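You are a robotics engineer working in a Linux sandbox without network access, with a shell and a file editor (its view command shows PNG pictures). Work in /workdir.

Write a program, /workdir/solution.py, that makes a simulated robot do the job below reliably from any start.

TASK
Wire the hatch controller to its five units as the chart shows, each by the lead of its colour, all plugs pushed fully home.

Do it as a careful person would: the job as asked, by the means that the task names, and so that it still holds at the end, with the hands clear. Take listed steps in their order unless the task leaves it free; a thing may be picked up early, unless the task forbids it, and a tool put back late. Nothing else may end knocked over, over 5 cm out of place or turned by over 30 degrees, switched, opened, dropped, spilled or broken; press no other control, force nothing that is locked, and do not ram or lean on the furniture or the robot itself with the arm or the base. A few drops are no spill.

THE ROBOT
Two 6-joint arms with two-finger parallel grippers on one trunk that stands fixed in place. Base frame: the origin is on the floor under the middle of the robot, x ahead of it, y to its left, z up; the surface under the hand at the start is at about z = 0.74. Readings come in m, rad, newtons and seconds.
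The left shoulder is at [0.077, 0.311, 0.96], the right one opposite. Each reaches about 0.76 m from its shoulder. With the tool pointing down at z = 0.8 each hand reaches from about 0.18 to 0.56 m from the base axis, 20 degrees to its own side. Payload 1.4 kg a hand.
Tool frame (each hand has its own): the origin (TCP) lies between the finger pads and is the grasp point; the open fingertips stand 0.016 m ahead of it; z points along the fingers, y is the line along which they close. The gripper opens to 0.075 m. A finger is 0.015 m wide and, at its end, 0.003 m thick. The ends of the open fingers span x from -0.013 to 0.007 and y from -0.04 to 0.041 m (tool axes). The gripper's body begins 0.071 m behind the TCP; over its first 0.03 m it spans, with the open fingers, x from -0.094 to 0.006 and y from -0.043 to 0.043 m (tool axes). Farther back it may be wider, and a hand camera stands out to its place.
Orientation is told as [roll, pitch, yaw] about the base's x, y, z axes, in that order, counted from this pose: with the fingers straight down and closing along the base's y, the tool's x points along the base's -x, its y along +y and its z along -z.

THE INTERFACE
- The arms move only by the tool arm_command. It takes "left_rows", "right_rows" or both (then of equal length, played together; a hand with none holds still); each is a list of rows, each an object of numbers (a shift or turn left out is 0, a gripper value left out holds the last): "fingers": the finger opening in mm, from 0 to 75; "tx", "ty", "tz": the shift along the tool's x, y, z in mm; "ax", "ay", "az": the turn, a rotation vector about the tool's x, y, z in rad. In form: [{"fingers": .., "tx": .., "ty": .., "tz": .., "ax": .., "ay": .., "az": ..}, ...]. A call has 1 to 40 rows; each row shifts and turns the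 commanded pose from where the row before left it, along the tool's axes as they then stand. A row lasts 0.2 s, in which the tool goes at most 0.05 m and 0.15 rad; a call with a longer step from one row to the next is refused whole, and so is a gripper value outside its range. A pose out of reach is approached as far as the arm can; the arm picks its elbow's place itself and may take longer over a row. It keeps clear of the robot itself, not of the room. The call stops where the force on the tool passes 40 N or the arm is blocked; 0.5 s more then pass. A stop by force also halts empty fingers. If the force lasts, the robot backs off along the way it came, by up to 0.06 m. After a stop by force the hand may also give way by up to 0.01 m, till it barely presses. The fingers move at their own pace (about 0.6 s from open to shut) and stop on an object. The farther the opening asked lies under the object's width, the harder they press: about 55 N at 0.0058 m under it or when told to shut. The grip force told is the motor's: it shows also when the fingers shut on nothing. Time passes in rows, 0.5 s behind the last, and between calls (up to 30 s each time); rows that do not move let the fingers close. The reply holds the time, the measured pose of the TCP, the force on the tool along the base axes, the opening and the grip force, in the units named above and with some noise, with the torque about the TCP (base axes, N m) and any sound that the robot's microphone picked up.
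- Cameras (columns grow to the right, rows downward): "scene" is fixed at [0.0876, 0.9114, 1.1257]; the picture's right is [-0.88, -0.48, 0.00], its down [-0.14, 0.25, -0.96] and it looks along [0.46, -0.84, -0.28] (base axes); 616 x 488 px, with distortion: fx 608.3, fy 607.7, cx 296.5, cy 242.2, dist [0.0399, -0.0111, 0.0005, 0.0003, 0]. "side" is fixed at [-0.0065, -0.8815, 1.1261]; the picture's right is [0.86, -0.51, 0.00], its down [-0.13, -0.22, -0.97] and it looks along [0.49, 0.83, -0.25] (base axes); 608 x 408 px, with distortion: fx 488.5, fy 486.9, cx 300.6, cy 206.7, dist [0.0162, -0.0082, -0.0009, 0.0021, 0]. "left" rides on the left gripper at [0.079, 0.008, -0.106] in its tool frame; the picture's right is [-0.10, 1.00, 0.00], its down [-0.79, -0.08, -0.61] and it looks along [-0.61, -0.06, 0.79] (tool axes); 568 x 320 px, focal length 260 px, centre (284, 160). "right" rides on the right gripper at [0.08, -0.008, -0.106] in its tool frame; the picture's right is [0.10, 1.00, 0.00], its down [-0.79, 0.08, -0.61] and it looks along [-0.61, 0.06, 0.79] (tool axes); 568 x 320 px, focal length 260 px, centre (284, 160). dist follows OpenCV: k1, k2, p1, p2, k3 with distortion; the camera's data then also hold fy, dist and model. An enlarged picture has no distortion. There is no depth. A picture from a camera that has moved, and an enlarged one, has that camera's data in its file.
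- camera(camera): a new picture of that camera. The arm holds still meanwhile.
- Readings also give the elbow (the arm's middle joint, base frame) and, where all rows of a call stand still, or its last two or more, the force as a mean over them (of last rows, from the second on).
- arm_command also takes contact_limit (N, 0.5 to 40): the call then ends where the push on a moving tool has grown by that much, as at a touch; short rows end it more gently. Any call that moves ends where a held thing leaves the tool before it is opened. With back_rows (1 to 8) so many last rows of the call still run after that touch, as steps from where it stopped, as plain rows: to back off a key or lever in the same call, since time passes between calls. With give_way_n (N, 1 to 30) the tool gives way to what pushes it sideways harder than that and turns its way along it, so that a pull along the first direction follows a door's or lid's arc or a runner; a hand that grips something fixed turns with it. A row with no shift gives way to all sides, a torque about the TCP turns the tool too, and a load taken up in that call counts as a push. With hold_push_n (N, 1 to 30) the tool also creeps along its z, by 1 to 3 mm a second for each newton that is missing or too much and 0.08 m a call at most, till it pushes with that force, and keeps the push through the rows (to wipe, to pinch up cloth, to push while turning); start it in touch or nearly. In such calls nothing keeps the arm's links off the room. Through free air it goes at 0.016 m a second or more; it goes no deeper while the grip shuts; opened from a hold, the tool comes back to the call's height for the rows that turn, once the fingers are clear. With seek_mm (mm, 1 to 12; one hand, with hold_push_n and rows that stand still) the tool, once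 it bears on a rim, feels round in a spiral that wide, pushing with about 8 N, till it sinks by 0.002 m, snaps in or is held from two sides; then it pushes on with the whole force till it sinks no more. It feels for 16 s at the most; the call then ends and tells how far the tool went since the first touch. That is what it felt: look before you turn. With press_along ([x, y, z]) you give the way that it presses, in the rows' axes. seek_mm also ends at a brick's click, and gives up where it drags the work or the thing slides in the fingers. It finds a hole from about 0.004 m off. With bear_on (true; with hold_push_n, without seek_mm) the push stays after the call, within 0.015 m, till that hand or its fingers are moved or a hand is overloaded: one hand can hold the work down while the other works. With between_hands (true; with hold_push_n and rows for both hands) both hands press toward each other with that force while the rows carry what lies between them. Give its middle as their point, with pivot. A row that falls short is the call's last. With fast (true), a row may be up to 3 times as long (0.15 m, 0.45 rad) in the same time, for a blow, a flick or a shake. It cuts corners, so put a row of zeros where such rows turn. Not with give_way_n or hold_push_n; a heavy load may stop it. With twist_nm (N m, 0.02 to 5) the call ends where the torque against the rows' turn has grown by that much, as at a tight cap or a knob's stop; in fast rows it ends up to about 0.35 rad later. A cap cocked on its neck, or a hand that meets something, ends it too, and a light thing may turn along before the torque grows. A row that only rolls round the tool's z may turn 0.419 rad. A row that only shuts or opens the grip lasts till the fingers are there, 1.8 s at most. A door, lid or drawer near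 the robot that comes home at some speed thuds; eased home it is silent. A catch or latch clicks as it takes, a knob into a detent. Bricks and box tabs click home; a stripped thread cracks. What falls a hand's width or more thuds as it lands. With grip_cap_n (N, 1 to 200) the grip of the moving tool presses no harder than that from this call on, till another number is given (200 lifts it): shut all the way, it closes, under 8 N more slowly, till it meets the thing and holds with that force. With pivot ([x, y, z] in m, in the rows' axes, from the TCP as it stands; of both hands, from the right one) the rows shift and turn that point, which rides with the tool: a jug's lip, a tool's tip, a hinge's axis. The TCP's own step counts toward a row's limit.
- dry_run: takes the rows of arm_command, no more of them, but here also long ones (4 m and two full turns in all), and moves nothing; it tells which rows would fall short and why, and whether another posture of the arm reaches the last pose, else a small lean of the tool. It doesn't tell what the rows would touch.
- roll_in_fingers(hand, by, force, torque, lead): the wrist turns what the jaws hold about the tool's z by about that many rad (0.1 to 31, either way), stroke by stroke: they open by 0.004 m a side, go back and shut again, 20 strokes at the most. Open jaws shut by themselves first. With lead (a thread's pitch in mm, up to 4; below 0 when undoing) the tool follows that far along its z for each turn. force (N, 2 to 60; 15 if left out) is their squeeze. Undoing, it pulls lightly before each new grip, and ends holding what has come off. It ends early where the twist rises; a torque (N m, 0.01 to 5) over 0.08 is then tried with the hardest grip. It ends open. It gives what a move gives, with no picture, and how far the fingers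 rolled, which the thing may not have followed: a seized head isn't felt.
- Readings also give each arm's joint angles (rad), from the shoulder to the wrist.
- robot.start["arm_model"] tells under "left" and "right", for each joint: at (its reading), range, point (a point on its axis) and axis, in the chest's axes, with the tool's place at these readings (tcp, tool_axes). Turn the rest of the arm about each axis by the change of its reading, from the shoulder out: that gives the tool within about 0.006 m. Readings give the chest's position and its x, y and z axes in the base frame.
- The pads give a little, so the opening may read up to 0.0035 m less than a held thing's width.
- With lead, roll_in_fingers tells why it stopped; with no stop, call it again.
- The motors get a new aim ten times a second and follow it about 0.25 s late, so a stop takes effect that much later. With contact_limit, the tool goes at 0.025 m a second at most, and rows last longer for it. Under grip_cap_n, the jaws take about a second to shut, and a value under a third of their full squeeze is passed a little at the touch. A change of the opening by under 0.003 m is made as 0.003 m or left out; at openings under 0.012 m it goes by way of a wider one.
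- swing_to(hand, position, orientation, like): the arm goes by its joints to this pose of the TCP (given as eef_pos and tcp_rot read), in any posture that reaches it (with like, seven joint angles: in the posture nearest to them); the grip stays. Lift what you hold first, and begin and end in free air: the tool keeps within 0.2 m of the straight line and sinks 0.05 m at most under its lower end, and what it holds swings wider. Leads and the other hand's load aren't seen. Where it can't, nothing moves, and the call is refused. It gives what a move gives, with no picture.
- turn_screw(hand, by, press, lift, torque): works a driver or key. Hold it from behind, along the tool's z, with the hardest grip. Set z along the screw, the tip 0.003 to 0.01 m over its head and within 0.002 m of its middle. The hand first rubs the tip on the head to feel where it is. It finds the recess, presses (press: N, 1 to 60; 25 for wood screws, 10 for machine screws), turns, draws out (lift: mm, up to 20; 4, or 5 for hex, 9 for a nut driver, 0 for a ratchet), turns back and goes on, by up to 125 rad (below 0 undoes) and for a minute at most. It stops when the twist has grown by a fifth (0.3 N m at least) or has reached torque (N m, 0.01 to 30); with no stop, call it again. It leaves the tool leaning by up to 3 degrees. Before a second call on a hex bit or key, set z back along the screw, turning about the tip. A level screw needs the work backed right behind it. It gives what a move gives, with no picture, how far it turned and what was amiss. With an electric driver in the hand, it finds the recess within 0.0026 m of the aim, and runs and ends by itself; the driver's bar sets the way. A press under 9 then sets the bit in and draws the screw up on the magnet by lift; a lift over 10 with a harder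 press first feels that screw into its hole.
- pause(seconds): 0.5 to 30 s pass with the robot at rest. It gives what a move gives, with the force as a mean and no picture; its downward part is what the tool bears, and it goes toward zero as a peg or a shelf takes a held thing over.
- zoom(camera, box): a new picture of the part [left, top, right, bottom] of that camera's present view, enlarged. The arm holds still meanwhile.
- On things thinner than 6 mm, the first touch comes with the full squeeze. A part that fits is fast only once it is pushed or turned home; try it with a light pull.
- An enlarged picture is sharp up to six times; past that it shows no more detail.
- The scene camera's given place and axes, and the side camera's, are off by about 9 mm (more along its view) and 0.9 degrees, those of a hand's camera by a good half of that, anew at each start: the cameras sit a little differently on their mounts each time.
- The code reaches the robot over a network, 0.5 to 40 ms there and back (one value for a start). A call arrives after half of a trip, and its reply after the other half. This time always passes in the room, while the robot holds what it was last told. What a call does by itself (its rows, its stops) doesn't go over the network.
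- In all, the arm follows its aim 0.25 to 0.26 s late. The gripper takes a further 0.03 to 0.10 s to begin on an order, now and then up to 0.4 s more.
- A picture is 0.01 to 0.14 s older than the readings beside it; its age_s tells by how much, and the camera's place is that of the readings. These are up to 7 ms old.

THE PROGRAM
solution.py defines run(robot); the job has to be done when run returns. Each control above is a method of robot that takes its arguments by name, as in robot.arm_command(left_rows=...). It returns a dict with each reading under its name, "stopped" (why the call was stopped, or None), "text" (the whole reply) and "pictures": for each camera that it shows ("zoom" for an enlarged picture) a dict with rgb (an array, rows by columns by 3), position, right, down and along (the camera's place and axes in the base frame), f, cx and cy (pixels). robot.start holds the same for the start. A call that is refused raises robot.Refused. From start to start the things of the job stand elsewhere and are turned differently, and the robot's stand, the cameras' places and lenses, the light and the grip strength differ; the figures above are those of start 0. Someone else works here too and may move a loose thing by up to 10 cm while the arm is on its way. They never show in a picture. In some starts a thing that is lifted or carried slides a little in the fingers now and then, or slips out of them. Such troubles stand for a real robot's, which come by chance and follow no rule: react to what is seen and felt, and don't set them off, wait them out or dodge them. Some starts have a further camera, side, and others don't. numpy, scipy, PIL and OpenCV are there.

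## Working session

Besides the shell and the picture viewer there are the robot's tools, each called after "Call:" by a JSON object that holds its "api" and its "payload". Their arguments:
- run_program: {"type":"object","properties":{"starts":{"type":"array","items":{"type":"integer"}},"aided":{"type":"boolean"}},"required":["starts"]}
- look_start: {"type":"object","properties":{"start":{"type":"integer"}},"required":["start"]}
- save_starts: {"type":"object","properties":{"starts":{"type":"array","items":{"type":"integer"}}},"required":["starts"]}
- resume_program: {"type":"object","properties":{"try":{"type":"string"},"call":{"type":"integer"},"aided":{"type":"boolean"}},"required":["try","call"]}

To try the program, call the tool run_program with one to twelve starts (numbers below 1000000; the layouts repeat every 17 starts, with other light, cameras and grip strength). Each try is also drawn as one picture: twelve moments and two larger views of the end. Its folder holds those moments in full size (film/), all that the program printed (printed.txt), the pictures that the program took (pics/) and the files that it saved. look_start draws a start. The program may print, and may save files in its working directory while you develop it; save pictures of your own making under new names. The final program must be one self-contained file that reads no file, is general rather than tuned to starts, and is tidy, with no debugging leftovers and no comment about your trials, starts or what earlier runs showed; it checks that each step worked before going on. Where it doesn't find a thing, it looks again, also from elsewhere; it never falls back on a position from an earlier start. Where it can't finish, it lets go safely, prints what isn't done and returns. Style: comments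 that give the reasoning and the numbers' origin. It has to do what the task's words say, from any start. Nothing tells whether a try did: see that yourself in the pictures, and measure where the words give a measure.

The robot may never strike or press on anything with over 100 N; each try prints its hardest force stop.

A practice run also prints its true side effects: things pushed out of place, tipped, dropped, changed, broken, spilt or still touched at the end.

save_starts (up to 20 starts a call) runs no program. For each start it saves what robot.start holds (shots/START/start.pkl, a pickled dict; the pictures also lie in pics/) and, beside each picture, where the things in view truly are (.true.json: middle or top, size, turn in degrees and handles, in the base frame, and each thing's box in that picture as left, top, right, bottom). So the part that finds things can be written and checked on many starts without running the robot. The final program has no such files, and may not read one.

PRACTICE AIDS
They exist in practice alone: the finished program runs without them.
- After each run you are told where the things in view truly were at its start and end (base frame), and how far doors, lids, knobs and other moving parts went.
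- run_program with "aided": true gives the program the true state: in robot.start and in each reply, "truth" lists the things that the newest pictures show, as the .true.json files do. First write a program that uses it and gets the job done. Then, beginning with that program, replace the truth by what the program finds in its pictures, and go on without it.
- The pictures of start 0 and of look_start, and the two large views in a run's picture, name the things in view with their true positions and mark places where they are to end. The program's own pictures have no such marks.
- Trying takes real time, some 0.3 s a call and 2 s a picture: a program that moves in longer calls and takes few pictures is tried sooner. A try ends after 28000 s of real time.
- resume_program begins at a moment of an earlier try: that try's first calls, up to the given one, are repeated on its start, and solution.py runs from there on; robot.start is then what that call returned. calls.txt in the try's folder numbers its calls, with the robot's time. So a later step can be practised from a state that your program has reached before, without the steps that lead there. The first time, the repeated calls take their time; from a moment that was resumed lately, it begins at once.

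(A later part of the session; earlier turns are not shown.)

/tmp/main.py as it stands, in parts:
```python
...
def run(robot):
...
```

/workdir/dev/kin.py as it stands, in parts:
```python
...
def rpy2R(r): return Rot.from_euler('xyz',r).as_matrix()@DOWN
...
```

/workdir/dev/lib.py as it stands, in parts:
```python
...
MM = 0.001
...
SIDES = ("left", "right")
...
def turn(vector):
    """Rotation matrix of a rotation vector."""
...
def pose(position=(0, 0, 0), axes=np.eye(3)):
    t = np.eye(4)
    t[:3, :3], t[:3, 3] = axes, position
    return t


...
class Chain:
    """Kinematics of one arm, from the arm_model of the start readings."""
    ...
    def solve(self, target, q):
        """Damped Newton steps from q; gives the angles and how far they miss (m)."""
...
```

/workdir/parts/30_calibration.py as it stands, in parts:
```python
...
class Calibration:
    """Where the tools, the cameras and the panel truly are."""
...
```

```bash
cd /workdir && cat parts/30_calibration.py parts/35_fingers.py
```

```text
# ---------------------------------------------------------------- calibration by sight
# The joints read a few degrees off and the cameras sit some millimetres off, anew at each start.
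# Every look at the panel is kept, and all are fitted together with these unknowns.

TABLE_GUESS = 0.74
# Standard deviations before anything is seen: the brief's 2 to 6 degrees, which lie mostly in the
# base and wrist joints, and its figures for a hand camera's mount.
JOINT_DOUBT = np.array([2.0, 0.8, 0.8, 3.0, 2.0, 3.0]) * DEG
MOUNT_DOUBT = np.array([6 * MM] * 3 + [0.35 * DEG] * 3)
PANEL_DOUBT = np.array([0.3, 0.3, 2 * MM, 20 * DEG])
# What is left from one posture to the next: play in the gears, by joint.
PLAY = np.array([0.08, 0.04, 0.04, 0.08, 0.1, 0.12]) * DEG
# The links bend under their weight: rad per N m about each joint, and masses (kg) for that torque.
BENDING = np.array([0, 0.05, 0.03, 0.4, 0.8, 0.8]) * DEG
LINK_MASSES = np.array([0, 1.5, 1.0, 0.45, 0.4, 0.7])
# The point of a fingertip that the hand camera sees foremost: tool x, y past the opening, z.
FINGERTIP = np.array([5.5, 2.3, 17.0]) * MM


class Look:
    """What one hand camera saw while its arm stood still."""

    def __init__(self, side, q, opening):
        self.side, self.q, self.opening = side, q, opening
        self.shots, self.marks = [], {}
        self.play = np.zeros(6)


def ray_residuals(camera, points, slopes, sigmas, tolerance):
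    """Weighted misses of rays, and their derivative by a shift of the points."""
    seen = carry(inverse(camera), points)
    ideal = seen[:, :2] / seen[:, 2:]
    weight = 1 / np.hypot(sigmas, norm(ideal - slopes) / tolerance)   # Cauchy: strays count little
    by_seen = np.concatenate([np.broadcast_to(np.eye(2), (len(seen), 2, 2)), -ideal[:, :, None]], axis=2)
    by_point = by_seen @ camera[:3, :3].T * (weight / seen[:, 2])[:, None, None]
    return ((ideal - slopes) * weight[:, None]).ravel(), by_point


class Calibration:
    """Where the tools, the cameras and the panel truly are."""

    def __init__(self, start):
        self.chains = {s: Chain(start, s) for s in SIDES}
        self.given_mounts = {}
        for side in SIDES:
            p = start["pictures"][side]
            axes = turn(turn_vector(np.column_stack([p["right"], p["down"], p["along"]])))
            self.given_mounts[side] = inverse(self.chains[side].tool) @ pose(p["position"], axes)
        # For each arm six joint offsets and the mount's shift and turn; then the panel's x, y, z, yaw.
        self.expected = np.r_[np.zeros(24), 0.5, 0.0, TABLE_GUESS + SOCKET_HEIGHT, 0.0]
        self.doubt = np.r_[np.tile(np.r_[JOINT_DOUBT, MOUNT_DOUBT], 2), PANEL_DOUBT]
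        self.values = self.expected.copy()
        self.looks = []
        self.fingertips = {}   # side: (points in the tool's frame, slopes, standard deviations)

    def arm_values(self, side):
        return self.values[12 * SIDES.index(side):][:12]

    @property
    def panel(self):
        return level_pose(self.values[24:27], self.values[27])

    @property
    def table(self):
        return self.values[26] - SOCKET_HEIGHT

    def socket(self, name):
        return self.panel @ pose(on_front(SOCKETS[name][0], 0))

    def mount(self, side):
        values = self.arm_values(side)
        given = self.given_mounts[side]
        return pose(given[:3, 3] + values[6:9], turn(values[9:12]) @ given[:3, :3])

    def joint_errors(self, side, q):
        """True less read joint angles."""
        tool, points, axes = self.chains[side].links(q)
        centres = (points + np.vstack([points[1:], tool[:3, 3]])) / 2
        levers = np.triu(np.einsum("ijk,ik->ij", centres - points[:, None], axes @ skew(UP)))
        return self.arm_values(side)[:6] + BENDING * 9.81 * (levers @ LINK_MASSES)

    def links(self, side, q, play=0.0):
        return self.chains[side].links(q + self.joint_errors(side, q) + play)

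    def tool(self, look):
        return self.links(look.side, look.q, look.play)[0]

    def camera(self, look):
        return self.tool(look) @ self.mount(look.side)

    def _linearise(self, look, tolerance):
        points, slopes, sigmas = (np.array(a) for a in zip(*look.marks.values()))
        tool, pivots, axes = self.links(look.side, look.q, look.play)
        camera, panel = tool @ self.mount(look.side), self.panel
        points = carry(panel, points)
        miss, by_point = ray_residuals(camera, points, slopes, sigmas, tolerance)
        moves = np.zeros((len(points), 3, 28))   # of each point relative to the camera
        first = 12 * SIDES.index(look.side)
        moves[:, :, first:first + 6] = np.cross(points[:, None] - pivots, axes).transpose(0, 2, 1)
        moves[:, :, first + 6:first + 9] = -tool[:3, :3]
        moves[:, :, first + 9:first + 12] = skew(points - camera[:3, 3]) @ tool[:3, :3]
        moves[:, :, 24:27] = np.eye(3)
        moves[:, :, 27] = np.cross(UP, points - panel[:3, 3])
        return miss, (by_point @ moves).reshape(-1, 28), first

    def fit(self, tolerances=(3, 2)):
        """One Gauss-Newton step per tolerance (in standard deviations) for stray matches."""
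        for tolerance in tolerances:
            normal = np.diag(self.doubt ** -2)
            slope = normal @ (self.values - self.expected)
            for side, (points, slopes, sigmas) in self.fingertips.items():
                mount, first = self.mount(side), 12 * SIDES.index(side) + 6
                miss, by_point = ray_residuals(mount, points, slopes, sigmas, 1e3)
                jac = np.concatenate([-by_point, by_point @ skew(points - mount[:3, 3])], 2).reshape(-1, 6)
                normal[first:first + 6, first:first + 6] += jac.T @ jac
                slope[first:first + 6] += jac.T @ miss
            plays = []
            for look in (k for k in self.looks if k.marks):
                # Each look's own play is eliminated (Schur complement), and recovered below.
                miss, jac, first = self._linearise(look, tolerance)
                own = jac[:, first:first + 6]
                spread = np.linalg.inv(own.T @ own + np.diag(PLAY ** -2))
                shared, own_slope = own.T @ jac, own.T @ miss + look.play / PLAY ** 2
                normal += jac.T @ jac - shared.T @ spread @ shared
                slope += jac.T @ miss - shared.T @ spread @ own_slope
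                plays.append((look, spread, shared, own_slope))
            step = -np.linalg.solve(normal, slope)
            self.values += step
            for look, spread, shared, own_slope in plays:
                look.play = look.play - spread @ (own_slope + shared @ step)

    def misses(self, look):
        """How far each mark of a look lies from the fitted model, in standard deviations."""
        panel = inverse(self.camera(look)) @ self.panel
        misses = {}
        for mark, (point, slopes, sigma) in look.marks.items():
            seen = carry(panel, point)
            misses[mark] = float(norm(seen[:2] / seen[2] - slopes) / sigma)
        return misses

    def add(self, look, reach=3.0):
        """Match the panel's marks in a look and take it into the fit; tells how many held."""
        if look not in self.looks:
            self.looks.append(look)
        look.marks = match_marks(look.shots, inverse(self.camera(look)) @ self.panel, reach)
        self.fit((12, 4, 2))
        held = {m: look.marks[m] for m, miss in self.misses(look).items() if miss < 5}
        look.marks = held if len(held) >= 3 else {}
        if not look.marks:
            look.play = np.zeros(6)
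        self.fit((2,))
        return len(look.marks)

    def add_first(self, look):
        """As add, for an arm of which nothing is known yet. Changes nothing if it fails."""
        camera = self.camera(look)
        likeness, panel = find_controller(look.shots[0], camera)
        on_controller = [m for m in MARKS if m[0] in DIGITS]
        look.marks = match_marks(look.shots, inverse(camera) @ panel, 5.0, on_controller)
        if likeness < 0.5 or len(look.marks) < 6:
            return 0
        self.looks.append(look)
        self.fit((1e3, 1e3, 100, 10))
        self.add(look, 5.0)
        return self.add(look)


def find_fingertip(shot, mount, way, opening):
    """Slopes of the ray to one fingertip (way: its side, +1 or -1), dark against the table."""
    to_camera = inverse(mount)
    point = FINGERTIP * (1, way, 1) + (0, way * opening / 2, 0)
    seen = carry(to_camera, point)
    expected, scale = shot.pixels(seen), shot.f / seen[2] * MM
    # The finger's round end is the outline's foremost point, looking ahead and a little outward.
    ahead = shot.pixels(carry(to_camera, point + (0, 0.25 * way * MM, MM))) - expected
    grey = blur(shot.grey, 1.0)
    cut = cv2.threshold(np.minimum(grey, np.percentile(grey, 70)).astype(np.uint8), 0, 1, cv2.THRESH_OTSU)[0]
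    dark = cv2.morphologyEx((grey <= cut).astype(np.uint8), cv2.MORPH_OPEN, disc(scale))
    labels = cv2.connectedComponents(dark)[1]
    tips = []
    for label in set(labels[-1]) - {0}:   # the fingers come in over the picture's lower edge
        pixels = np.argwhere(labels == label)[:, ::-1]
        behind = (pixels @ ahead).max() / norm(ahead) - pixels @ ahead / norm(ahead)
        tip = np.average(pixels, axis=0, weights=np.clip(0.6 - behind / scale, 0, None))
        area = np.sum(norm(pixels - tip) < 6 * scale) / scale ** 2   # mm^2 of the last 6 mm
        if shot.shows(tip, 10) and 18 < area < 40:
            tips.append(tip)
    return shot.slopes(min(tips, key=lambda t: norm(t - expected))) if tips else None


# Sections of a finger, in mm: tool z, least and greatest x, thickness. From the brief and close-ups.
FINGER = np.array([(17.5, 1, 6.5, 3.5), (0, -9, 7.5, 8.5), (-35, -30, 7.5, 32), (-71, -94, 7.5, 45)])


def finger_corners(way, opening, first):
    """Corners (tool frame) of the piece of a finger between two of its sections."""
    return np.array([(x * MM, way * (opening / 2 + y * MM), z * MM)
                     for z, back, front, thick in FINGER[first:first + 2]
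                     for x in (back, front) for y in (0, thick)])


def fill_outline(image, pixels, value=1):
    hull = cv2.convexHull(np.round(np.clip(pixels, -1e4, 1e4) * 16).astype(np.int32))
    cv2.fillConvexPoly(image, hull, value, shift=4)


def gripper_mask(shot, mount, opening):
    """The pixels that the hand's own gripper hides."""
    mask, to_camera = np.zeros(shot.grey.shape, np.uint8), inverse(mount)
    body = np.array([(x, y, z) for x in (-94, 8) for y in (-75, 75) for z in (-55, -75)]) * MM
    pieces = [finger_corners(way, opening, i) for way in (-1, 1) for i in range(len(FINGER) - 1)]
    for corners in pieces + [body]:
        fill_outline(mask, shot.pixels(carry(to_camera, corners)))
    return cv2.dilate(mask, disc(shot.f * 0.008))
```

```bash
cd /workdir && cat parts/40_plugs.py parts/50_arm.py dev/logwrap.py dev/build.sh /tmp/main.py dev/mont.py dev/t_cal.py dev/t_shape.py
```

```text
# ---------------------------------------------------------------- plugs
# A plug's frame: the origin in the middle of the grip's front face, x along the nose, z up.

class Plug:
    """The shape of a lead's two plugs: nose, grip and the boot behind it. Sizes are given in mm."""

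    def __init__(self, colour, section, nose, grip=28.0, edge=1.2, boot=(10.0, 7.5, 5.5)):
        self.colour, self.round = colour, len(section) == 1
        self.width, self.height = section[0] * MM, section[-1] * MM
        self.nose, self.grip, self.boot = nose * MM, grip * MM, boot[0] * MM
        angles = (np.arange(32) + 0.5) * 2 * np.pi / 32
        circle = np.c_[np.cos(angles), np.sin(angles)]
        rings = []
        for bend in np.linspace(0, np.pi / 2, 4):
            across, back = edge * np.cos(bend), edge * (1 - np.sin(bend))
            if self.round:   # a sharp front edge and a rounded rear one
                ring = circle * (section[0] / 2 - edge + across)
                rings += [(0, ring), (back - grip, ring)]
            else:
                ring = np.sign(circle) * (np.array(section) / 2 - edge) + circle * across
                rings += [(-back, ring), (back - grip, ring)]
        cone = [(-grip, circle * boot[1] / 2), (-grip - boot[0], circle * boot[2] / 2)]
        self.parts = [np.vstack([np.c_[np.full(32, x), ring] for x, ring in part]) * MM
                      for part in (rings, cone)]


PLUGS = {p.colour: p for p in (Plug("white", (13,), 10), Plug("red", (13,), 10), Plug("green", (12,), 14),
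                               Plug("blue", (17, 10), 9), Plug("yellow", (17, 14), 13))}


def tint(rgb, colour):
    """How much of a lead's colour pixels hold. It is 0 for grey, except for the white lead."""
    r, g, b = np.moveaxis(rgb, -1, 0)
    if colour == "red":
        return r - 1.35 * g + 0.35 * b - np.maximum(b - g, 0)
    if colour == "green":
        return g - np.maximum(r, b)
    if colour == "blue":
        return b - np.maximum(r, g)
    if colour == "yellow":
        return np.minimum(r, g) - b
    return np.minimum(np.minimum(r, g), b)


def is_colour(rgb, colour, table_grey):
    """Which pixels belong to a lead. Only its brightness tells the white one from the table."""
    if colour == "white":
        return tint(rgb, colour) > 1.3 * table_grey
    return tint(rgb, colour) > 0.25 * (rgb.max(axis=-1) + 15)   # 15 keeps the grain of dark parts out


class View:
    """A shot with its camera's pose, freed of its colour cast, and what is hidden in it."""

    def __init__(self, shot, camera, hidden):
        self.shot, self.camera, self.hidden = shot, camera, hidden
        cast = np.median((shot.rgb / (shot.grey[..., None] + 1e-3))[::4, ::4][hidden[::4, ::4] == 0], axis=0)
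        self.rgb = blur((shot.rgb / np.clip(cast, 0.85, 1.15)).astype(np.float32), 0.7)

    def pixels(self, points):
        return self.shot.pixels(carry(inverse(self.camera), points))

    def scale(self, point):
        """Pixels per mm at a point."""
        return self.shot.f * MM / max(carry(inverse(self.camera), point)[2], 0.03)

    def clear(self, pixels):
        columns, rows = np.moveaxis(np.clip(np.round(pixels), 0, self.shot.size - 1).astype(int), -1, 0)
        return self.shot.shows(pixels) & (self.hidden[rows, columns] == 0)


def outline(plug, place, view):
    """Points (plug frame) about 1 mm apart on the plug's outline, with outward normals in the picture."""
    scale = view.scale(place[:3, 3])
    projected = [view.pixels(carry(place, part)).astype(np.float32) for part in plug.parts]
    hulls = [cv2.convexHull(p, returnPoints=False).ravel() for p in projected]
    points, normals = [], []
    for i, part in enumerate(plug.parts):
        loop = np.r_[hulls[i], hulls[i][0]]
        sides = np.diff(projected[i][loop], axis=0)
        run = np.r_[0, np.cumsum(norm(sides) + 1e-9)]
        at = np.arange(0, run[-1], 0.7 * scale)
        on = np.column_stack([np.interp(at, run, part[loop, k]) for k in range(3)])
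        along = sides[np.searchsorted(run, at, side="right") - 1]
        other = projected[1 - i][hulls[1 - i]]
        keep = np.array([cv2.pointPolygonTest(other, (float(u), float(v)), True) < -0.5 * scale
                         for u, v in view.pixels(carry(place, on))])
        keep &= on[:, 0] > -plug.grip - plug.boot + 0.3 * MM   # the cable goes on from the boot's end
        points.append(on[keep])
        normals.append((along[:, ::-1] * (1, -1) / (norm(along)[:, None] + 1e-9))[keep])
    return np.vstack(points), np.vstack(normals)


def find_edges(plug, place, view, reach):
    """Where the plug's colour ends, within reach mm of its expected outline.

    Gives outline points, their normals, the pixels found, and how many points were in view.
    """
    scale = view.scale(place[:3, 3])
    points, normals = outline(plug, place, view)
    pixels = view.pixels(carry(place, points))
    shown = view.clear(pixels) & view.clear(pixels + 2 * normals)
    points, normals, pixels = points[shown], normals[shown], pixels[shown]
    if not len(points):
        return points, normals, pixels, 0
    around = pixels.mean(axis=0) + np.stack(grid(35 * scale, 35 * scale, 2 * scale), axis=-1)
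    table_grey = np.median(sample(view.shot.grey, around)[view.clear(around)])
    half = int(reach * scale) + 4
    steps = np.arange(-half, half + 1.0)
    lines = pixels[:, None] + steps[:, None] * normals[:, None]
    colours = sample(view.rgb, lines)
    inside = is_colour(colours, plug.colour, table_grey)
    outside = ~inside & view.clear(lines)
    fall = -np.gradient(tint(colours, plug.colour), axis=1)
    if plug.colour == "white":   # its shaded side fades out well inside the true edge
        inside = cv2.dilate(inside.astype(np.uint8), np.ones((1, 2 * int(0.8 * scale) + 1))) > 0
    border = np.zeros_like(inside)
    border[:, 3:-3] = inside[:, 1:-5] & outside[:, 6:]
    merit = fall * border / (1 + (steps / half) ** 2)
    rows, best = np.arange(len(points)), np.clip(merit.argmax(axis=1), 1, 2 * half - 1)
    shift = peak_shift(fall[rows, best - 1], fall[rows, best], fall[rows, best + 1])
    found = merit[rows, best] > 1.0
    edges = pixels + (steps[best] + np.clip(shift, -1, 1))[:, None] * normals
    return points[found], normals[found], edges[found], len(points)


def fit_plug(plug, guess, views, doubt, reaches=(3, 2, 1, 0.6)):
    """Fit the plug's outline to its edges in the views.

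    doubt holds the guess's standard deviations along and about the plug's own axes.
    Gives the pose, the share of the outline in view that agrees with it, and that part's count.
    """
    place, agree, shown = guess, 0, 0
    for reach in reaches:
        edges = [(view, *find_edges(plug, place, view, reach)) for view in views]
        shown = sum(e[4] for e in edges)
        for _ in range(3):
            off = inverse(guess) @ place
            normal = np.diag(np.asarray(doubt) ** -2.0)
            slope, agree = normal @ np.r_[off[:3, 3], turn_vector(off[:3, :3])], 0
            for view, points, normals, found, _ in edges:
                if not len(points):
                    continue
                scale, relative = view.scale(place[:3, 3]), inverse(view.camera) @ place
                seen = carry(relative, points)
                miss = np.sum((view.shot.pixels(seen) - found) * normals, axis=1)
                by_seen = np.c_[normals, -np.sum(normals * seen[:, :2], axis=1) / seen[:, 2]]
                by_point = by_seen * view.shot.f / seen[:, 2:] @ relative[:3, :3]
                jac = np.c_[by_point, np.cross(points, by_point)]
                sigma = np.hypot(0.6, 0.12 * scale)
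                weight = sigma ** -2 / (1 + (miss / max(sigma, 0.25 * reach * scale)) ** 2) ** 2
                normal += jac.T @ (jac * weight[:, None])
                slope += jac.T @ (miss * weight)
                agree += int(np.sum(np.abs(miss) < 2 * sigma))
            step = -np.linalg.solve(normal, slope)
            place = place @ pose(step[:3], turn(step[3:]))
    return place, agree / max(shown, 1), agree


class Arm:
    def __init__(self, robot, calibration, side):
        self.robot, self.cal, self.side = robot, calibration, side
        self.chain = calibration.chains[side]
        self.frame = Shot(robot.start["pictures"][side])
        self.play = np.zeros(6)
        self.read(robot.start)
        self.aim = self.q.copy()

    def read(self, reply):
        axes = Rotation.from_euler("xyz", reply[self.side + "_tcp_rot"]).as_matrix() @ FINGERS_DOWN
        rounded = np.array(reply[self.side + "_joint angles"])[Chain.JOINTS]
        self.q = self.chain.solve(pose(reply[self.side + "_eef_pos"], axes), rounded)[0]
        self.opening = reply[self.side + "_gripper_width"]
        self.force = np.array(reply[self.side + "_wrist_force"])

    @property
    def tool(self):
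        return self.cal.links(self.side, self.q, self.play)[0]

    def joints_for(self, tool):
        q, miss = self.chain.solve(tool, self.q)
        return q - self.cal.joint_errors(self.side, q) - self.play if miss < 1e-3 else None

    def send(self, aims, fingers=None, **options):
        rows, last = [], self.chain.forward(self.aim)
        for aim in aims:
            now = self.chain.forward(aim)
            step, last = inverse(last) @ now, now
            rows.append(dict(zip(("tx", "ty", "tz", "ax", "ay", "az"), np.r_[step[:3, 3] / MM, turn_vector(step[:3, :3])].tolist())))
        if fingers is not None:
            rows[0]["fingers"] = fingers / MM
        reply = self.robot.arm_command(**{self.side + "_rows": rows}, **options)
        self.read(reply)
        self.aim = np.array(aims[-1])
        if reply["stopped"]: print('STOP', reply["stopped"]); self.aim = self.q.copy()
        return reply

    def go(self, tool, fingers=None):
        a = self.tool; w = turn_vector(tool[:3, :3] @ a[:3, :3].T); d = tool[:3, 3] - a[:3, 3]
        n = int(max(norm(d) / 0.03, norm(w) / 0.11)) + 1
        qs = [self.joints_for(pose(a[:3, 3] + d * t, turn(w * t) @ a[:3, :3])) for t in np.arange(1, n + 1) / n]
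        if any(q is None for q in qs): print('unreachable'); return False
        return self.send(qs, fingers)

    def look(self, whole=True):
        look = Look(self.side, self.q.copy(), self.opening)
        if whole:
            look.shots.append(Shot(self.robot.camera(camera=self.side)["pictures"][self.side]))
        return look

    def enlarge(self, look, pixel, times):
        size = self.frame.size / times
        corner = np.clip(np.asarray(pixel) - size / 2, 0, self.frame.size - size)
        reply = self.robot.zoom(camera=self.side, box=np.r_[corner, corner + size].tolist())
        look.shots.append(Shot(reply["pictures"]["zoom"]))
        return look.shots[-1]


def tool_pose(position, yaw, tilt):
    return pose(position, turn(yaw * UP) @ turn((0, -tilt, 0)) @ FINGERS_DOWN)


import pickle as _pickle, time as _time, traceback as _tb
np.set_printoptions(precision=2, suppress=True, linewidth=200)
class Log:
    def __init__(s, r): s.r = r; s.log = []; s.start = r.start; s.Refused = r.Refused; s.tag = ''; s.extra = []
    def __getattr__(s, n):
        f = getattr(s.r, n)
        def g(**k):
            t = _time.time(); o = f(**k)
            d = {a: b for a, b in o.items() if a != 'pictures'}
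            d['pictures'] = {c: dict(p) for c, p in o.get('pictures', {}).items()}
            s.log.append((n, k, d, _time.time() - t, s.tag)); return o
        return g
    def dump(s):
        _pickle.dump((s.start, s.log), open('log.pkl', 'wb')); _pickle.dump(s.extra, open('extra.pkl', 'wb'))
#!/bin/bash
# build.sh [main.py]: lib for offline use; with a main, a logging solution.py
cd /workdir; cat parts/*.py > dev/lib.py
if [ -n "$1" ]; then (cat parts/*.py; cat dev/logwrap.py; cat $1) > solution.py; fi
def survey(r, cal, arms):
    for a, sg in zip(arms, (1, -1)):
        known = False
        for i, (x, y, z, yaw, tilt) in enumerate([(0.33, 0.13, 0.92, -8, 35), (0.36, 0.24, 0.85, -25, 20), (0.35, 0.2, 0.86, 15, 45), (0.34, 0.25, 1.0, 0, 8)]):
            r.tag = 'survey'
            a.go(tool_pose((x, sg * y, z), sg * yaw * DEG, tilt * DEG), fingers=[0.02, 0.02, 0.06, 0.02][i])
            k = a.look(); v = a.frame.pixels(carry(inverse(cal.camera(k)), [cal.values[24], a.tool[1, 3], 0.776]))[1]
            for u in (142, 426): a.enlarge(k, (u, v), 2)
            n = cal.add(k, 6) and cal.add(k) if known else cal.add_first(k)
            known = known or n > 0; print(a.side, n, end='; ')
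        r.tag = 'tips'
        a.go(tool_pose((0.36, sg * 0.42, 0.83), sg * 20 * DEG, 0), fingers=0.06)
        for w in (0.06, 0.016):
            a.send([a.aim], w); k = a.look(w > 0.05)
            if w > 0.05:
                for way in (-1, 1): a.enlarge(k, a.frame.pixels(carry(inverse(cal.mount(a.side)), [0, way * 0.032, 0.012])), 5)
            else: a.enlarge(k, a.frame.pixels(carry(inverse(cal.mount(a.side)), [0, 0, 0.012])), 5)
def plugs(truth): 
    return [(t['name'].split()[0], np.array(t['centre']), (t['yaw'] + 90) * DEG) for t in truth if t['name'].endswith('plug')]
def run(robot):
    r = Log(robot)
    try:
        cal = Calibration(r.start); arms = [Arm(r, cal, s) for s in SIDES]
        survey(r, cal, arms); r.extra.append(cal.values.copy())
        P = {}
        for o in [r.start] + [e[2] for e in r.log]:
            for c, p, y in plugs(o['truth']): P[tuple(p)] = (c, p, y)
        for a, sg in zip(arms, (1, -1)):
            for col in (['yellow', 'white', 'blue'] if sg > 0 else ['red', 'green']):
                c, p, y = min([v for v in P.values() if v[0] == col], key=lambda v: v[1][0])
                r.tag = ('plug', c, p, y)
                for yaw, tilt in ([(10 * sg, 30), (-35 * sg, 25)] if col in ('yellow', 'red') else [(0, 10), (-75 * sg, 15)]):
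                    d = np.array([np.cos(yaw * DEG), np.sin(yaw * DEG), 0])
                    a.go(raised(a.tool, 0.87 - a.tool[2, 3])); T = tool_pose(p - d * 0.03 + [0, 0, 0.045], yaw * DEG, tilt * DEG)
                    if a.go(raised(T, 0.08), 0.05) and a.go(T):
                        k = a.look(); cal.add(k); a.enlarge(k, a.frame.pixels(carry(inverse(cal.camera(k)), p)), 3.5); r.extra.append((len(r.log) - 1, r.tag, cal.camera(k), cal.table))
            r.tag = 'fric'
            a.go(raised(a.tool, 0.87 - a.tool[2, 3]))
            a.go(tool_pose((0.39, sg * 0.08, 0.83), 0, 30 * DEG)); q0 = a.aim.copy(); rec = []
            for t in np.r_[np.arange(1, 8), np.arange(6, -8, -1), np.arange(-6, 4)]:
                a.send([q0 + t * 0.003 * np.array([1, 1, -1, 2, 2, 2])]); rec.append((a.aim.copy(), a.q.copy(), a.force))
            r.extra.append(rec)
            a.go(tool_pose((0.33, sg * 0.35, 0.9), 0, 20 * DEG))
        r.extra.append(cal.values.copy())
    except Exception: _tb.print_exc()
    finally: r.dump()
import pickle, numpy as np, cv2, json, glob
def load(i): return pickle.load(open(f'/workdir/shots/{i}/start.pkl','rb'))
def mont(ims, cols, size=None):
    h=max(i.shape[0] for i in ims); w=max(i.shape[1] for i in ims)
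    rows=(len(ims)+cols-1)//cols
    out=np.zeros((rows*h,cols*w,3),np.uint8)
    for k,i in enumerate(ims):
        if i.ndim==2: i=np.dstack([i]*3)
        r,c=divmod(k,cols); out[r*h:r*h+i.shape[0],c*w:c*w+i.shape[1]]=i
    return out
def save(name,rgb): cv2.imwrite('/workdir/view/'+name, rgb[...,::-1] if rgb.ndim==3 else rgb)
if __name__=='__main__':
    for a,rng in enumerate([range(0,6),range(6,12),range(12,17)]):
        save(f'scene{a}.png',mont([load(i)['pictures']['scene']['rgb'] for i in rng],3))
    for i in range(17):
        s=load(i)
        print(i,list(s['pictures']), s['pictures']['scene']['position'],s['pictures']['scene']['rgb'].shape, s['left_eef_pos'], s['pictures']['left']['f'], s['pictures']['left']['rgb'].shape, s['chest position'])
        seen={}
        for f in glob.glob(f'/workdir/shots/{i}/pics/*.true.json'):
            for t in json.load(open(f))['things']:
                seen[(t['name'],tuple(t['centre']))]=t
        for k in sorted(seen):
            t=seen[k]
            if 'lead' not in k[0]: print('   ',k,t.get('size'),t.get('yaw'),t.get('tilt'))
def run(n,st=None):
    d=sorted(glob.glob(f'/workdir/runs/{n:03d}_start'+('*' if st is None else str(st))))[0]
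    return pickle.load(open(d+'/log.pkl','rb'))
def pics(log):
    out=[]
    for i,e in enumerate(log):
        for c,p in e[2]['pictures'].items():
            out.append(dict(p,cam=e[1].get('camera'),i=i,o=e[2],tag=e[4],box=e[1].get('box')))
    return out
def up(p): return np.ascontiguousarray(p['rgb'][::-1,::-1]) if p['cam'] in('left','right') else p['rgb']
import sys,time; sys.path.insert(0,'/workdir/dev')
from sfm import stations; from mont import *; import lib; from lib import *; from kin import rpy2R
from mont import run
np.set_printoptions(precision=2,suppress=True,linewidth=220)
def looks(s,l,cal):
    out=[]
    for st in stations(s,l):
        c=st['cam']; o=st['o']; q=np.array(o[c+'_joint angles'])[Chain.JOINTS]
        q,_=cal.chains[c].solve(pose(o[c+'_eef_pos'],rpy2R(o[c+'_tcp_rot'])),q)
        k=Look(c,q,o[c+'_gripper_width']); k.shots=[Shot(p) for p in st['pics']]; k.truth=st['truth']; k.tag=st['tag']; k.o=o; out.append(k)
    return out
if __name__=='__main__':
  allc=[]
  for rn,n in [(3,0),(3,2),(3,5),(3,8),(3,12),(3,15),(4,0),(4,12),(4,13),(4,16)]:
    s,l=run(rn,n); cal=Calibration(s); L=looks(s,l,cal)[:60]; known=set(); ns=[]; t=time.time()
    for k in L:
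        if k.side in known: m=cal.add(k,5); m=cal.add(k)
        else:
            m=cal.add_first(k)
            if m: known.add(k.side)
        ns.append(m); k.shots=[]
    ms=np.concatenate([list(cal.misses(k).values()) for k in cal.looks if k.marks])
    print(rn,n,ns,'t',round(time.time()-t,1),'miss med',np.median(ms).round(2),'panel',cal.values[24:27]*1e3,(cal.values[27]/DEG).round(2),'play sd',np.std([k.play for k in cal.looks if k.marks],0)/DEG)
    for c in SIDES: v=cal.arm_values(c); print('   ',v[:6]/DEG,v[6:9]*1e3,v[9:]/DEG)
    if rn==4: allc.append((cal,L))
  pickle.dump(allc,open('/workdir/dev/cals.pkl','wb'))
import sys; sys.path.insert(0,'/workdir/dev')
from t_cal import *
from scipy.optimize import least_squares
def draw(view,plug,T,im=None,flip=True):
    im=(view.shot.rgb*1.3).clip(0,255).astype(np.uint8) if im is None else im
    cs,_=cv2.findContours(view.hidden,cv2.RETR_LIST,cv2.CHAIN_APPROX_SIMPLE); cv2.drawContours(im,cs,-1,(150,0,150),1)
    p,n,e,_=find_edges(plug,T,view,0.6)
    for u in view.pixels(carry(T,outline(plug,T,view)[0])): cv2.circle(im,tuple(int(a) for a in np.round(u*16)),12,(0,255,255),-1,shift=4)
    for u in e: cv2.circle(im,tuple(int(a) for a in np.round(u*16)),12,(255,0,255),-1,shift=4)
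    u=view.pixels(carry(T,[plug.nose,0,0])); cv2.circle(im,tuple(int(a) for a in u),2,(255,255,0),-1)
    return im[::-1,::-1] if flip else im
if __name__=='__main__':
  D={}; ims=[]
  for n in [3,8,10,11]:
    s,l=run(5,n); ex=pickle.load(open(f'runs/005_start{n}/extra.pkl','rb')); cal=Calibration(s); cal.values=ex[-1]
    for e in ex:
        if isinstance(e,tuple):
            i,(_,c,p,y),cam,table=e; sh=Shot(l[i][2]['pictures']['zoom']); side=l[i][1]['camera']; pl=PLUGS[c]
            v=View(sh,cam,gripper_mask(sh,cal.mount(side),0.05))
            T0=level_pose([p[0],p[1],table+pl.height/2],y)@pose([(pl.nose+pl.grip+pl.boot)/2-pl.nose,0,0])
            T,sup,cnt=fit_plug(pl,T0,[v],[.02,.02,.002,.01,.01,.2],(8,6,4,3,2,1,0.6)); d=inverse(T0)@T
            print(n,c,d[:3,3]*1e3,turn_vector(d[:3,:3])/DEG,round(sup,2),cnt)
            if sup>0.3: D.setdefault(c,[]).append([v,T])
  for c,L in D.items():
    pl=PLUGS[c]; x=np.array([28,1.2,10,7.5,5.5,pl.height/MM])
    mk=lambda x:Plug(c,(pl.width/MM,) if pl.round else (pl.width/MM,x[5]),pl.nose/MM,x[0],x[1],x[2:5])
    for it in range(4):
        E=[find_edges(mk(x),T,v,[2,1,.6,.6][it]) for v,T in L]
        def res(z):
            p=mk(z[:6]); o=[0.05*(z[:6]-x)]
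            for j,((v,T),(pts,nr,ed,_)) in enumerate(zip(L,E)):
                a=z[6+4*j:][:4]; T=T@pose(a[:3]*MM,turn(UP*a[3]*DEG)); sc=v.scale(T[:3,3]); isb=pts[:,0]<-x[0]*MM-1e-5
                h=[(v.pixels(carry(T,q))@nr.T).max(0) for q in p.parts]; o.append((np.where(isb,h[1],h[0])-(ed*nr).sum(1))/sc)
            return np.concatenate(o)
        f=least_squares(res,np.r_[x,np.zeros(4*len(L))],loss='cauchy',f_scale=0.15,diff_step=None); x=f.x[:6]
        for j,e in enumerate(L): a=f.x[6+4*j:][:4]; e[1]=e[1]@pose(a[:3]*MM,turn(UP*a[3]*DEG))
    print(c,x,'mad',np.median(abs(f.fun)).round(3)); ims+=[draw(v,mk(x),T) for v,T in L[1:2]]
  save('a.png',mont(ims,3))
```

View /workdir/runs/005_start3/film.png

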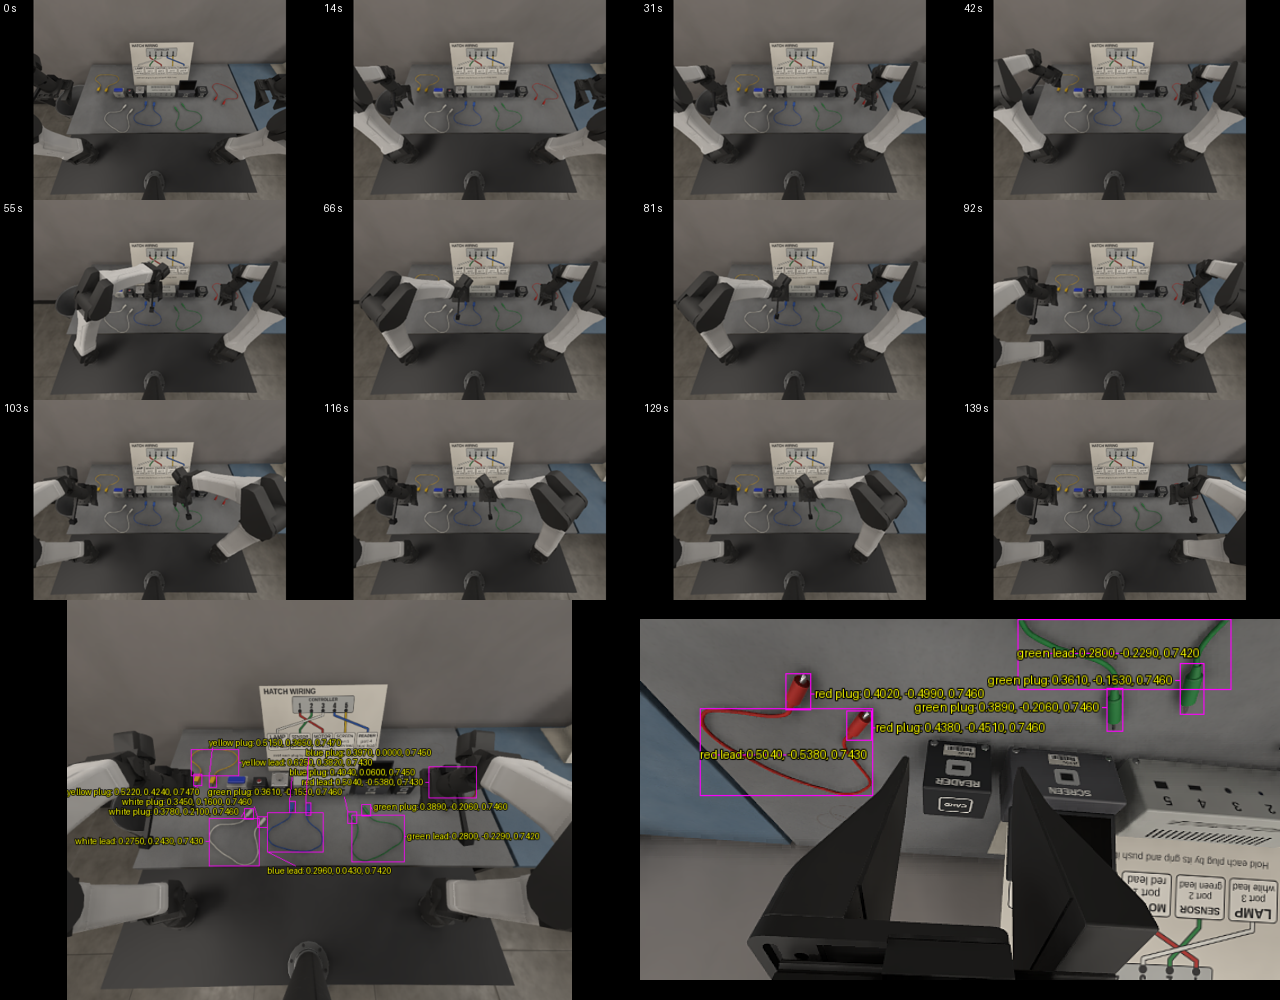

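View /workdir/view/a.png

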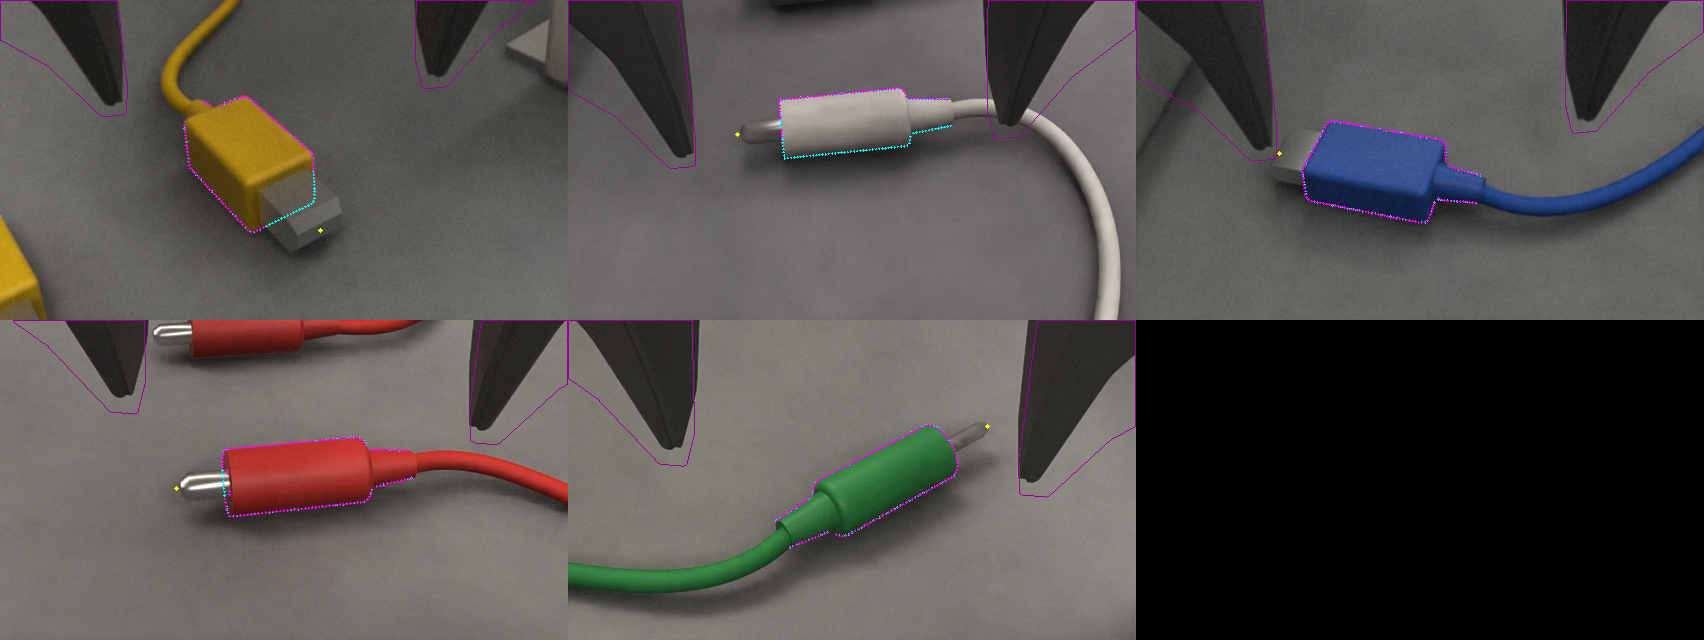

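```bash
cd /workdir && cat > dev/t_rest.py <<'EOF'
import sys; sys.path.insert(0,'/workdir/dev')
from t_cal import *
def aims(s,l):
    cal=Calibration(s); out={k:[] for k in SIDES}
    T={k:pose(s[k+'_eef_pos'],rpy2R(s[k+'_tcp_rot'])) for k in SIDES}; A={k:cal.chains[k].solve(T[k],cal.chains[k].home)[0] for k in SIDES}; Q=dict(A)
    for n,k,o,_,tag in l:
        if n!='arm_command': continue
        for c in SIDES:
            if c+'_rows' not in k: continue
            ch=cal.chains[c]; path=[A[c]]
            for r in k[c+'_rows']:
                T[c]=T[c]@pose([r.get(a,0)*MM for a in('tx','ty','tz')],turn(np.array([r.get(a,0) for a in('ax','ay','az')]))); path.append(ch.solve(T[c],path[-1])[0])
            A[c]=path[-1]; q=ch.solve(pose(o[c+'_eef_pos'],rpy2R(o[c+'_tcp_rot'])),np.array(o[c+'_joint angles'])[Chain.JOINTS])[0]
            out[c].append((np.array(path),Q[c],q,tag,o)); Q[c]=q
    return out
if __name__=='__main__':
  np.set_printoptions(precision=1)
  for n in [3,8,10,11]:
    s,l=run(5,n); D=aims(s,l)
    for c in SIDES:
        R=[d for d in D[c] if d[3]!='fric' and len(d[0])>2]
        e=np.array([d[0][-1]-d[2] for d in R])*1e3; v=np.array([d[0][-1]-d[0][-2] for d in R])*1e3
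        if n==3 and c=='left':
            for a,b in zip(e,v): print(a,b)
        o=[]
        for j in range(6):
            p=e[v[:,j]>12,j]; m=e[v[:,j]<-12,j]; o.append(f'{p.mean():5.1f}±{p.std():.1f}/{m.mean():5.1f}±{m.std():.1f}')
        print(n,c[0],' '.join(o))
EOF
python3 dev/t_rest.py 2>&1 | grep -v Warn
```

```text
[  3.7   5.1   8.  -10.5  11.1   3. ] [ 93.4  48.9  -0.1 -83.8  65.4  57. ]
[ -4.5  10.7 -14.7   1.5  -6.7  -8.1] [ -81.    79.2  -27.2   19.1  -42.2 -134.6]
[ 4.9  0.6  8.2 -5.  10.8  7.3] [ 55.2   6.5   9.1 -11.2 101.5 118. ]
[ -1.4  14.2 -19.   11.2  -1.3  -1.2] [ -37.5   72.5 -156.1  169.5  -39.9  -65.8]
[ -7.5   4.7  -3.5 -12.4  -2.4 -10.8] [-56.3  85.3 -33.3 -34.2   2.7 -13.7]
[ -2.9 -15.1  -3.1   5.5  -0.   -0.9] [ -0.  -28.8 -41.5  70.3  -0.   -0. ]
[ 1.2 -7.2  5.8 -8.4  6.2 -2.8] [  34.7    2.6   18.7 -112.3   11.3    1. ]
[  1.   12.6  11.5 -13.9   4.   -0.6] [  0.4  60.3  32.9 -96.2   2.1  -0.9]
[ -0.4  -9.9 -11.4   8.7   0.4  -0.7] [  0.  -40.8 -45.3  86.1   0.    0. ]
[-3.6  9.4 -7.3  1.4 -3.1 -5.2] [  -9.4   26.3  -51.1   67.9  -28.9 -108.9]
[ -3.4   9.7  14.3 -17.1  -3.7  -3.3] [ -1.2  54.2  31.6 -84.4  -1.   -1.7]
[ -2.8 -11.1 -12.5  10.8  -0.7  -2. ] [  0.  -31.2 -50.2  81.4   0.    0. ]
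[ 1.9 -7.3  2.2  7.   6.2  9.4] [ 85.9  -1.5  -2.6  40.4  22.2 145.3]
[ -3.   12.3   9.4 -11.9   6.6   3. ] [   0.6   67.8   39.8 -106.8    2.1    3.1]
[  1.9  -5.7 -14.7   6.    1.8   1.1] [ -0.  -45.2 -55.  100.3  -0.   -0. ]
[-6.6 -2.5 -5.9  8.4 -7.2 -7.8] [ -11.2    0.9   -4.    18.5  -21.7 -120. ]
[-4.3 19.1 -0.6 -4.  -8.8 -6.1] [  -2.2   70.3   37.8 -107.9   -2.4   -2.6]
[  1.9  -8.7 -14.3   8.9   0.3   4.1] [  0.  -46.2 -55.9 102.    0.    0. ]
[  3.   18.1 -19.7  10.3   5.9   3.3] [ 19.9  56.9 -96.6  60.6  16.6 128.4]
[-1.  15.2  9.8 -6.8  5.9  1.4] [  1.   50.1  30.3 -77.3   2.    1.1]
[  0.7 -13.3 -11.9   8.6   0.5   1.1] [  0.  -24.8 -57.   81.8   0.    0. ]
[ -4.  -16.6  13.3  -0.9  -2.6  -5.1] [  -7.    -5.1    4.8    8.   -24.2 -114.1]
[ -4.4  15.9   6.6 -10.7  -4.9  -5.5] [ -1.3  42.   41.  -84.2  -0.8  -1.7]
3 l   2.9±1.3/ -4.5±2.5  12.3±4.4/-10.6±3.1   8.1±4.4/-12.0±5.3   7.4±3.1/-10.6±3.7   8.5±2.5/ -4.2±2.4   5.7±2.7/ -6.4±3.0
3 r   4.2±1.5/ -7.3±0.7  12.5±2.5/-11.8±2.7   7.3±2.3/-15.3±3.7  10.6±1.8/ -4.5±4.5   8.5±3.6/ -7.1±0.9   8.8±2.7/ -7.5±2.3
8 l   3.8±2.7/ -4.6±1.4  14.0±2.0/-10.9±3.2   8.8±5.3/-13.3±4.8   8.5±4.5/-11.2±5.5   7.9±1.6/ -8.2±2.9   7.4±3.3/ -6.7±1.9
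8 r   5.8±1.0/ -3.9±2.2  15.1±2.8/-11.3±2.1  11.8±4.8/-14.6±6.0   9.5±5.4/ -8.7±4.9   6.4±1.3/ -4.6±1.9   6.4±0.2/ -5.7±2.9
10 l   6.3±1.9/ -4.8±2.0  14.8±4.2/-11.6±3.1   5.5±5.7/-16.6±5.0  12.1±2.9/ -4.5±4.7   9.3±2.3/ -5.7±2.6   7.5±2.6/ -5.9±2.9
10 r   0.6±1.1/ -5.6±2.7  10.8±4.0/-14.6±3.7  12.0±9.0/ -8.3±7.9   7.6±3.7/-11.5±8.0   8.4±1.2/ -7.1±3.1   3.6±1.1/ -9.1±2.1
11 l   3.1±1.6/ -5.7±0.7  13.8±3.4/-11.8±2.3   8.1±5.4/-11.7±5.1   8.3±3.8/ -8.2±6.7   3.8±2.9/ -9.0±2.2   6.3±2.4/ -8.3±1.6
11 r   7.8±2.4/ -3.2±4.2  12.2±1.7/-11.3±2.0   7.1±3.3/-14.8±3.0  11.3±3.9/ -7.7±3.0  10.9±2.4/ -7.3±2.8  14.8±1.2/ -6.5±4.7
```

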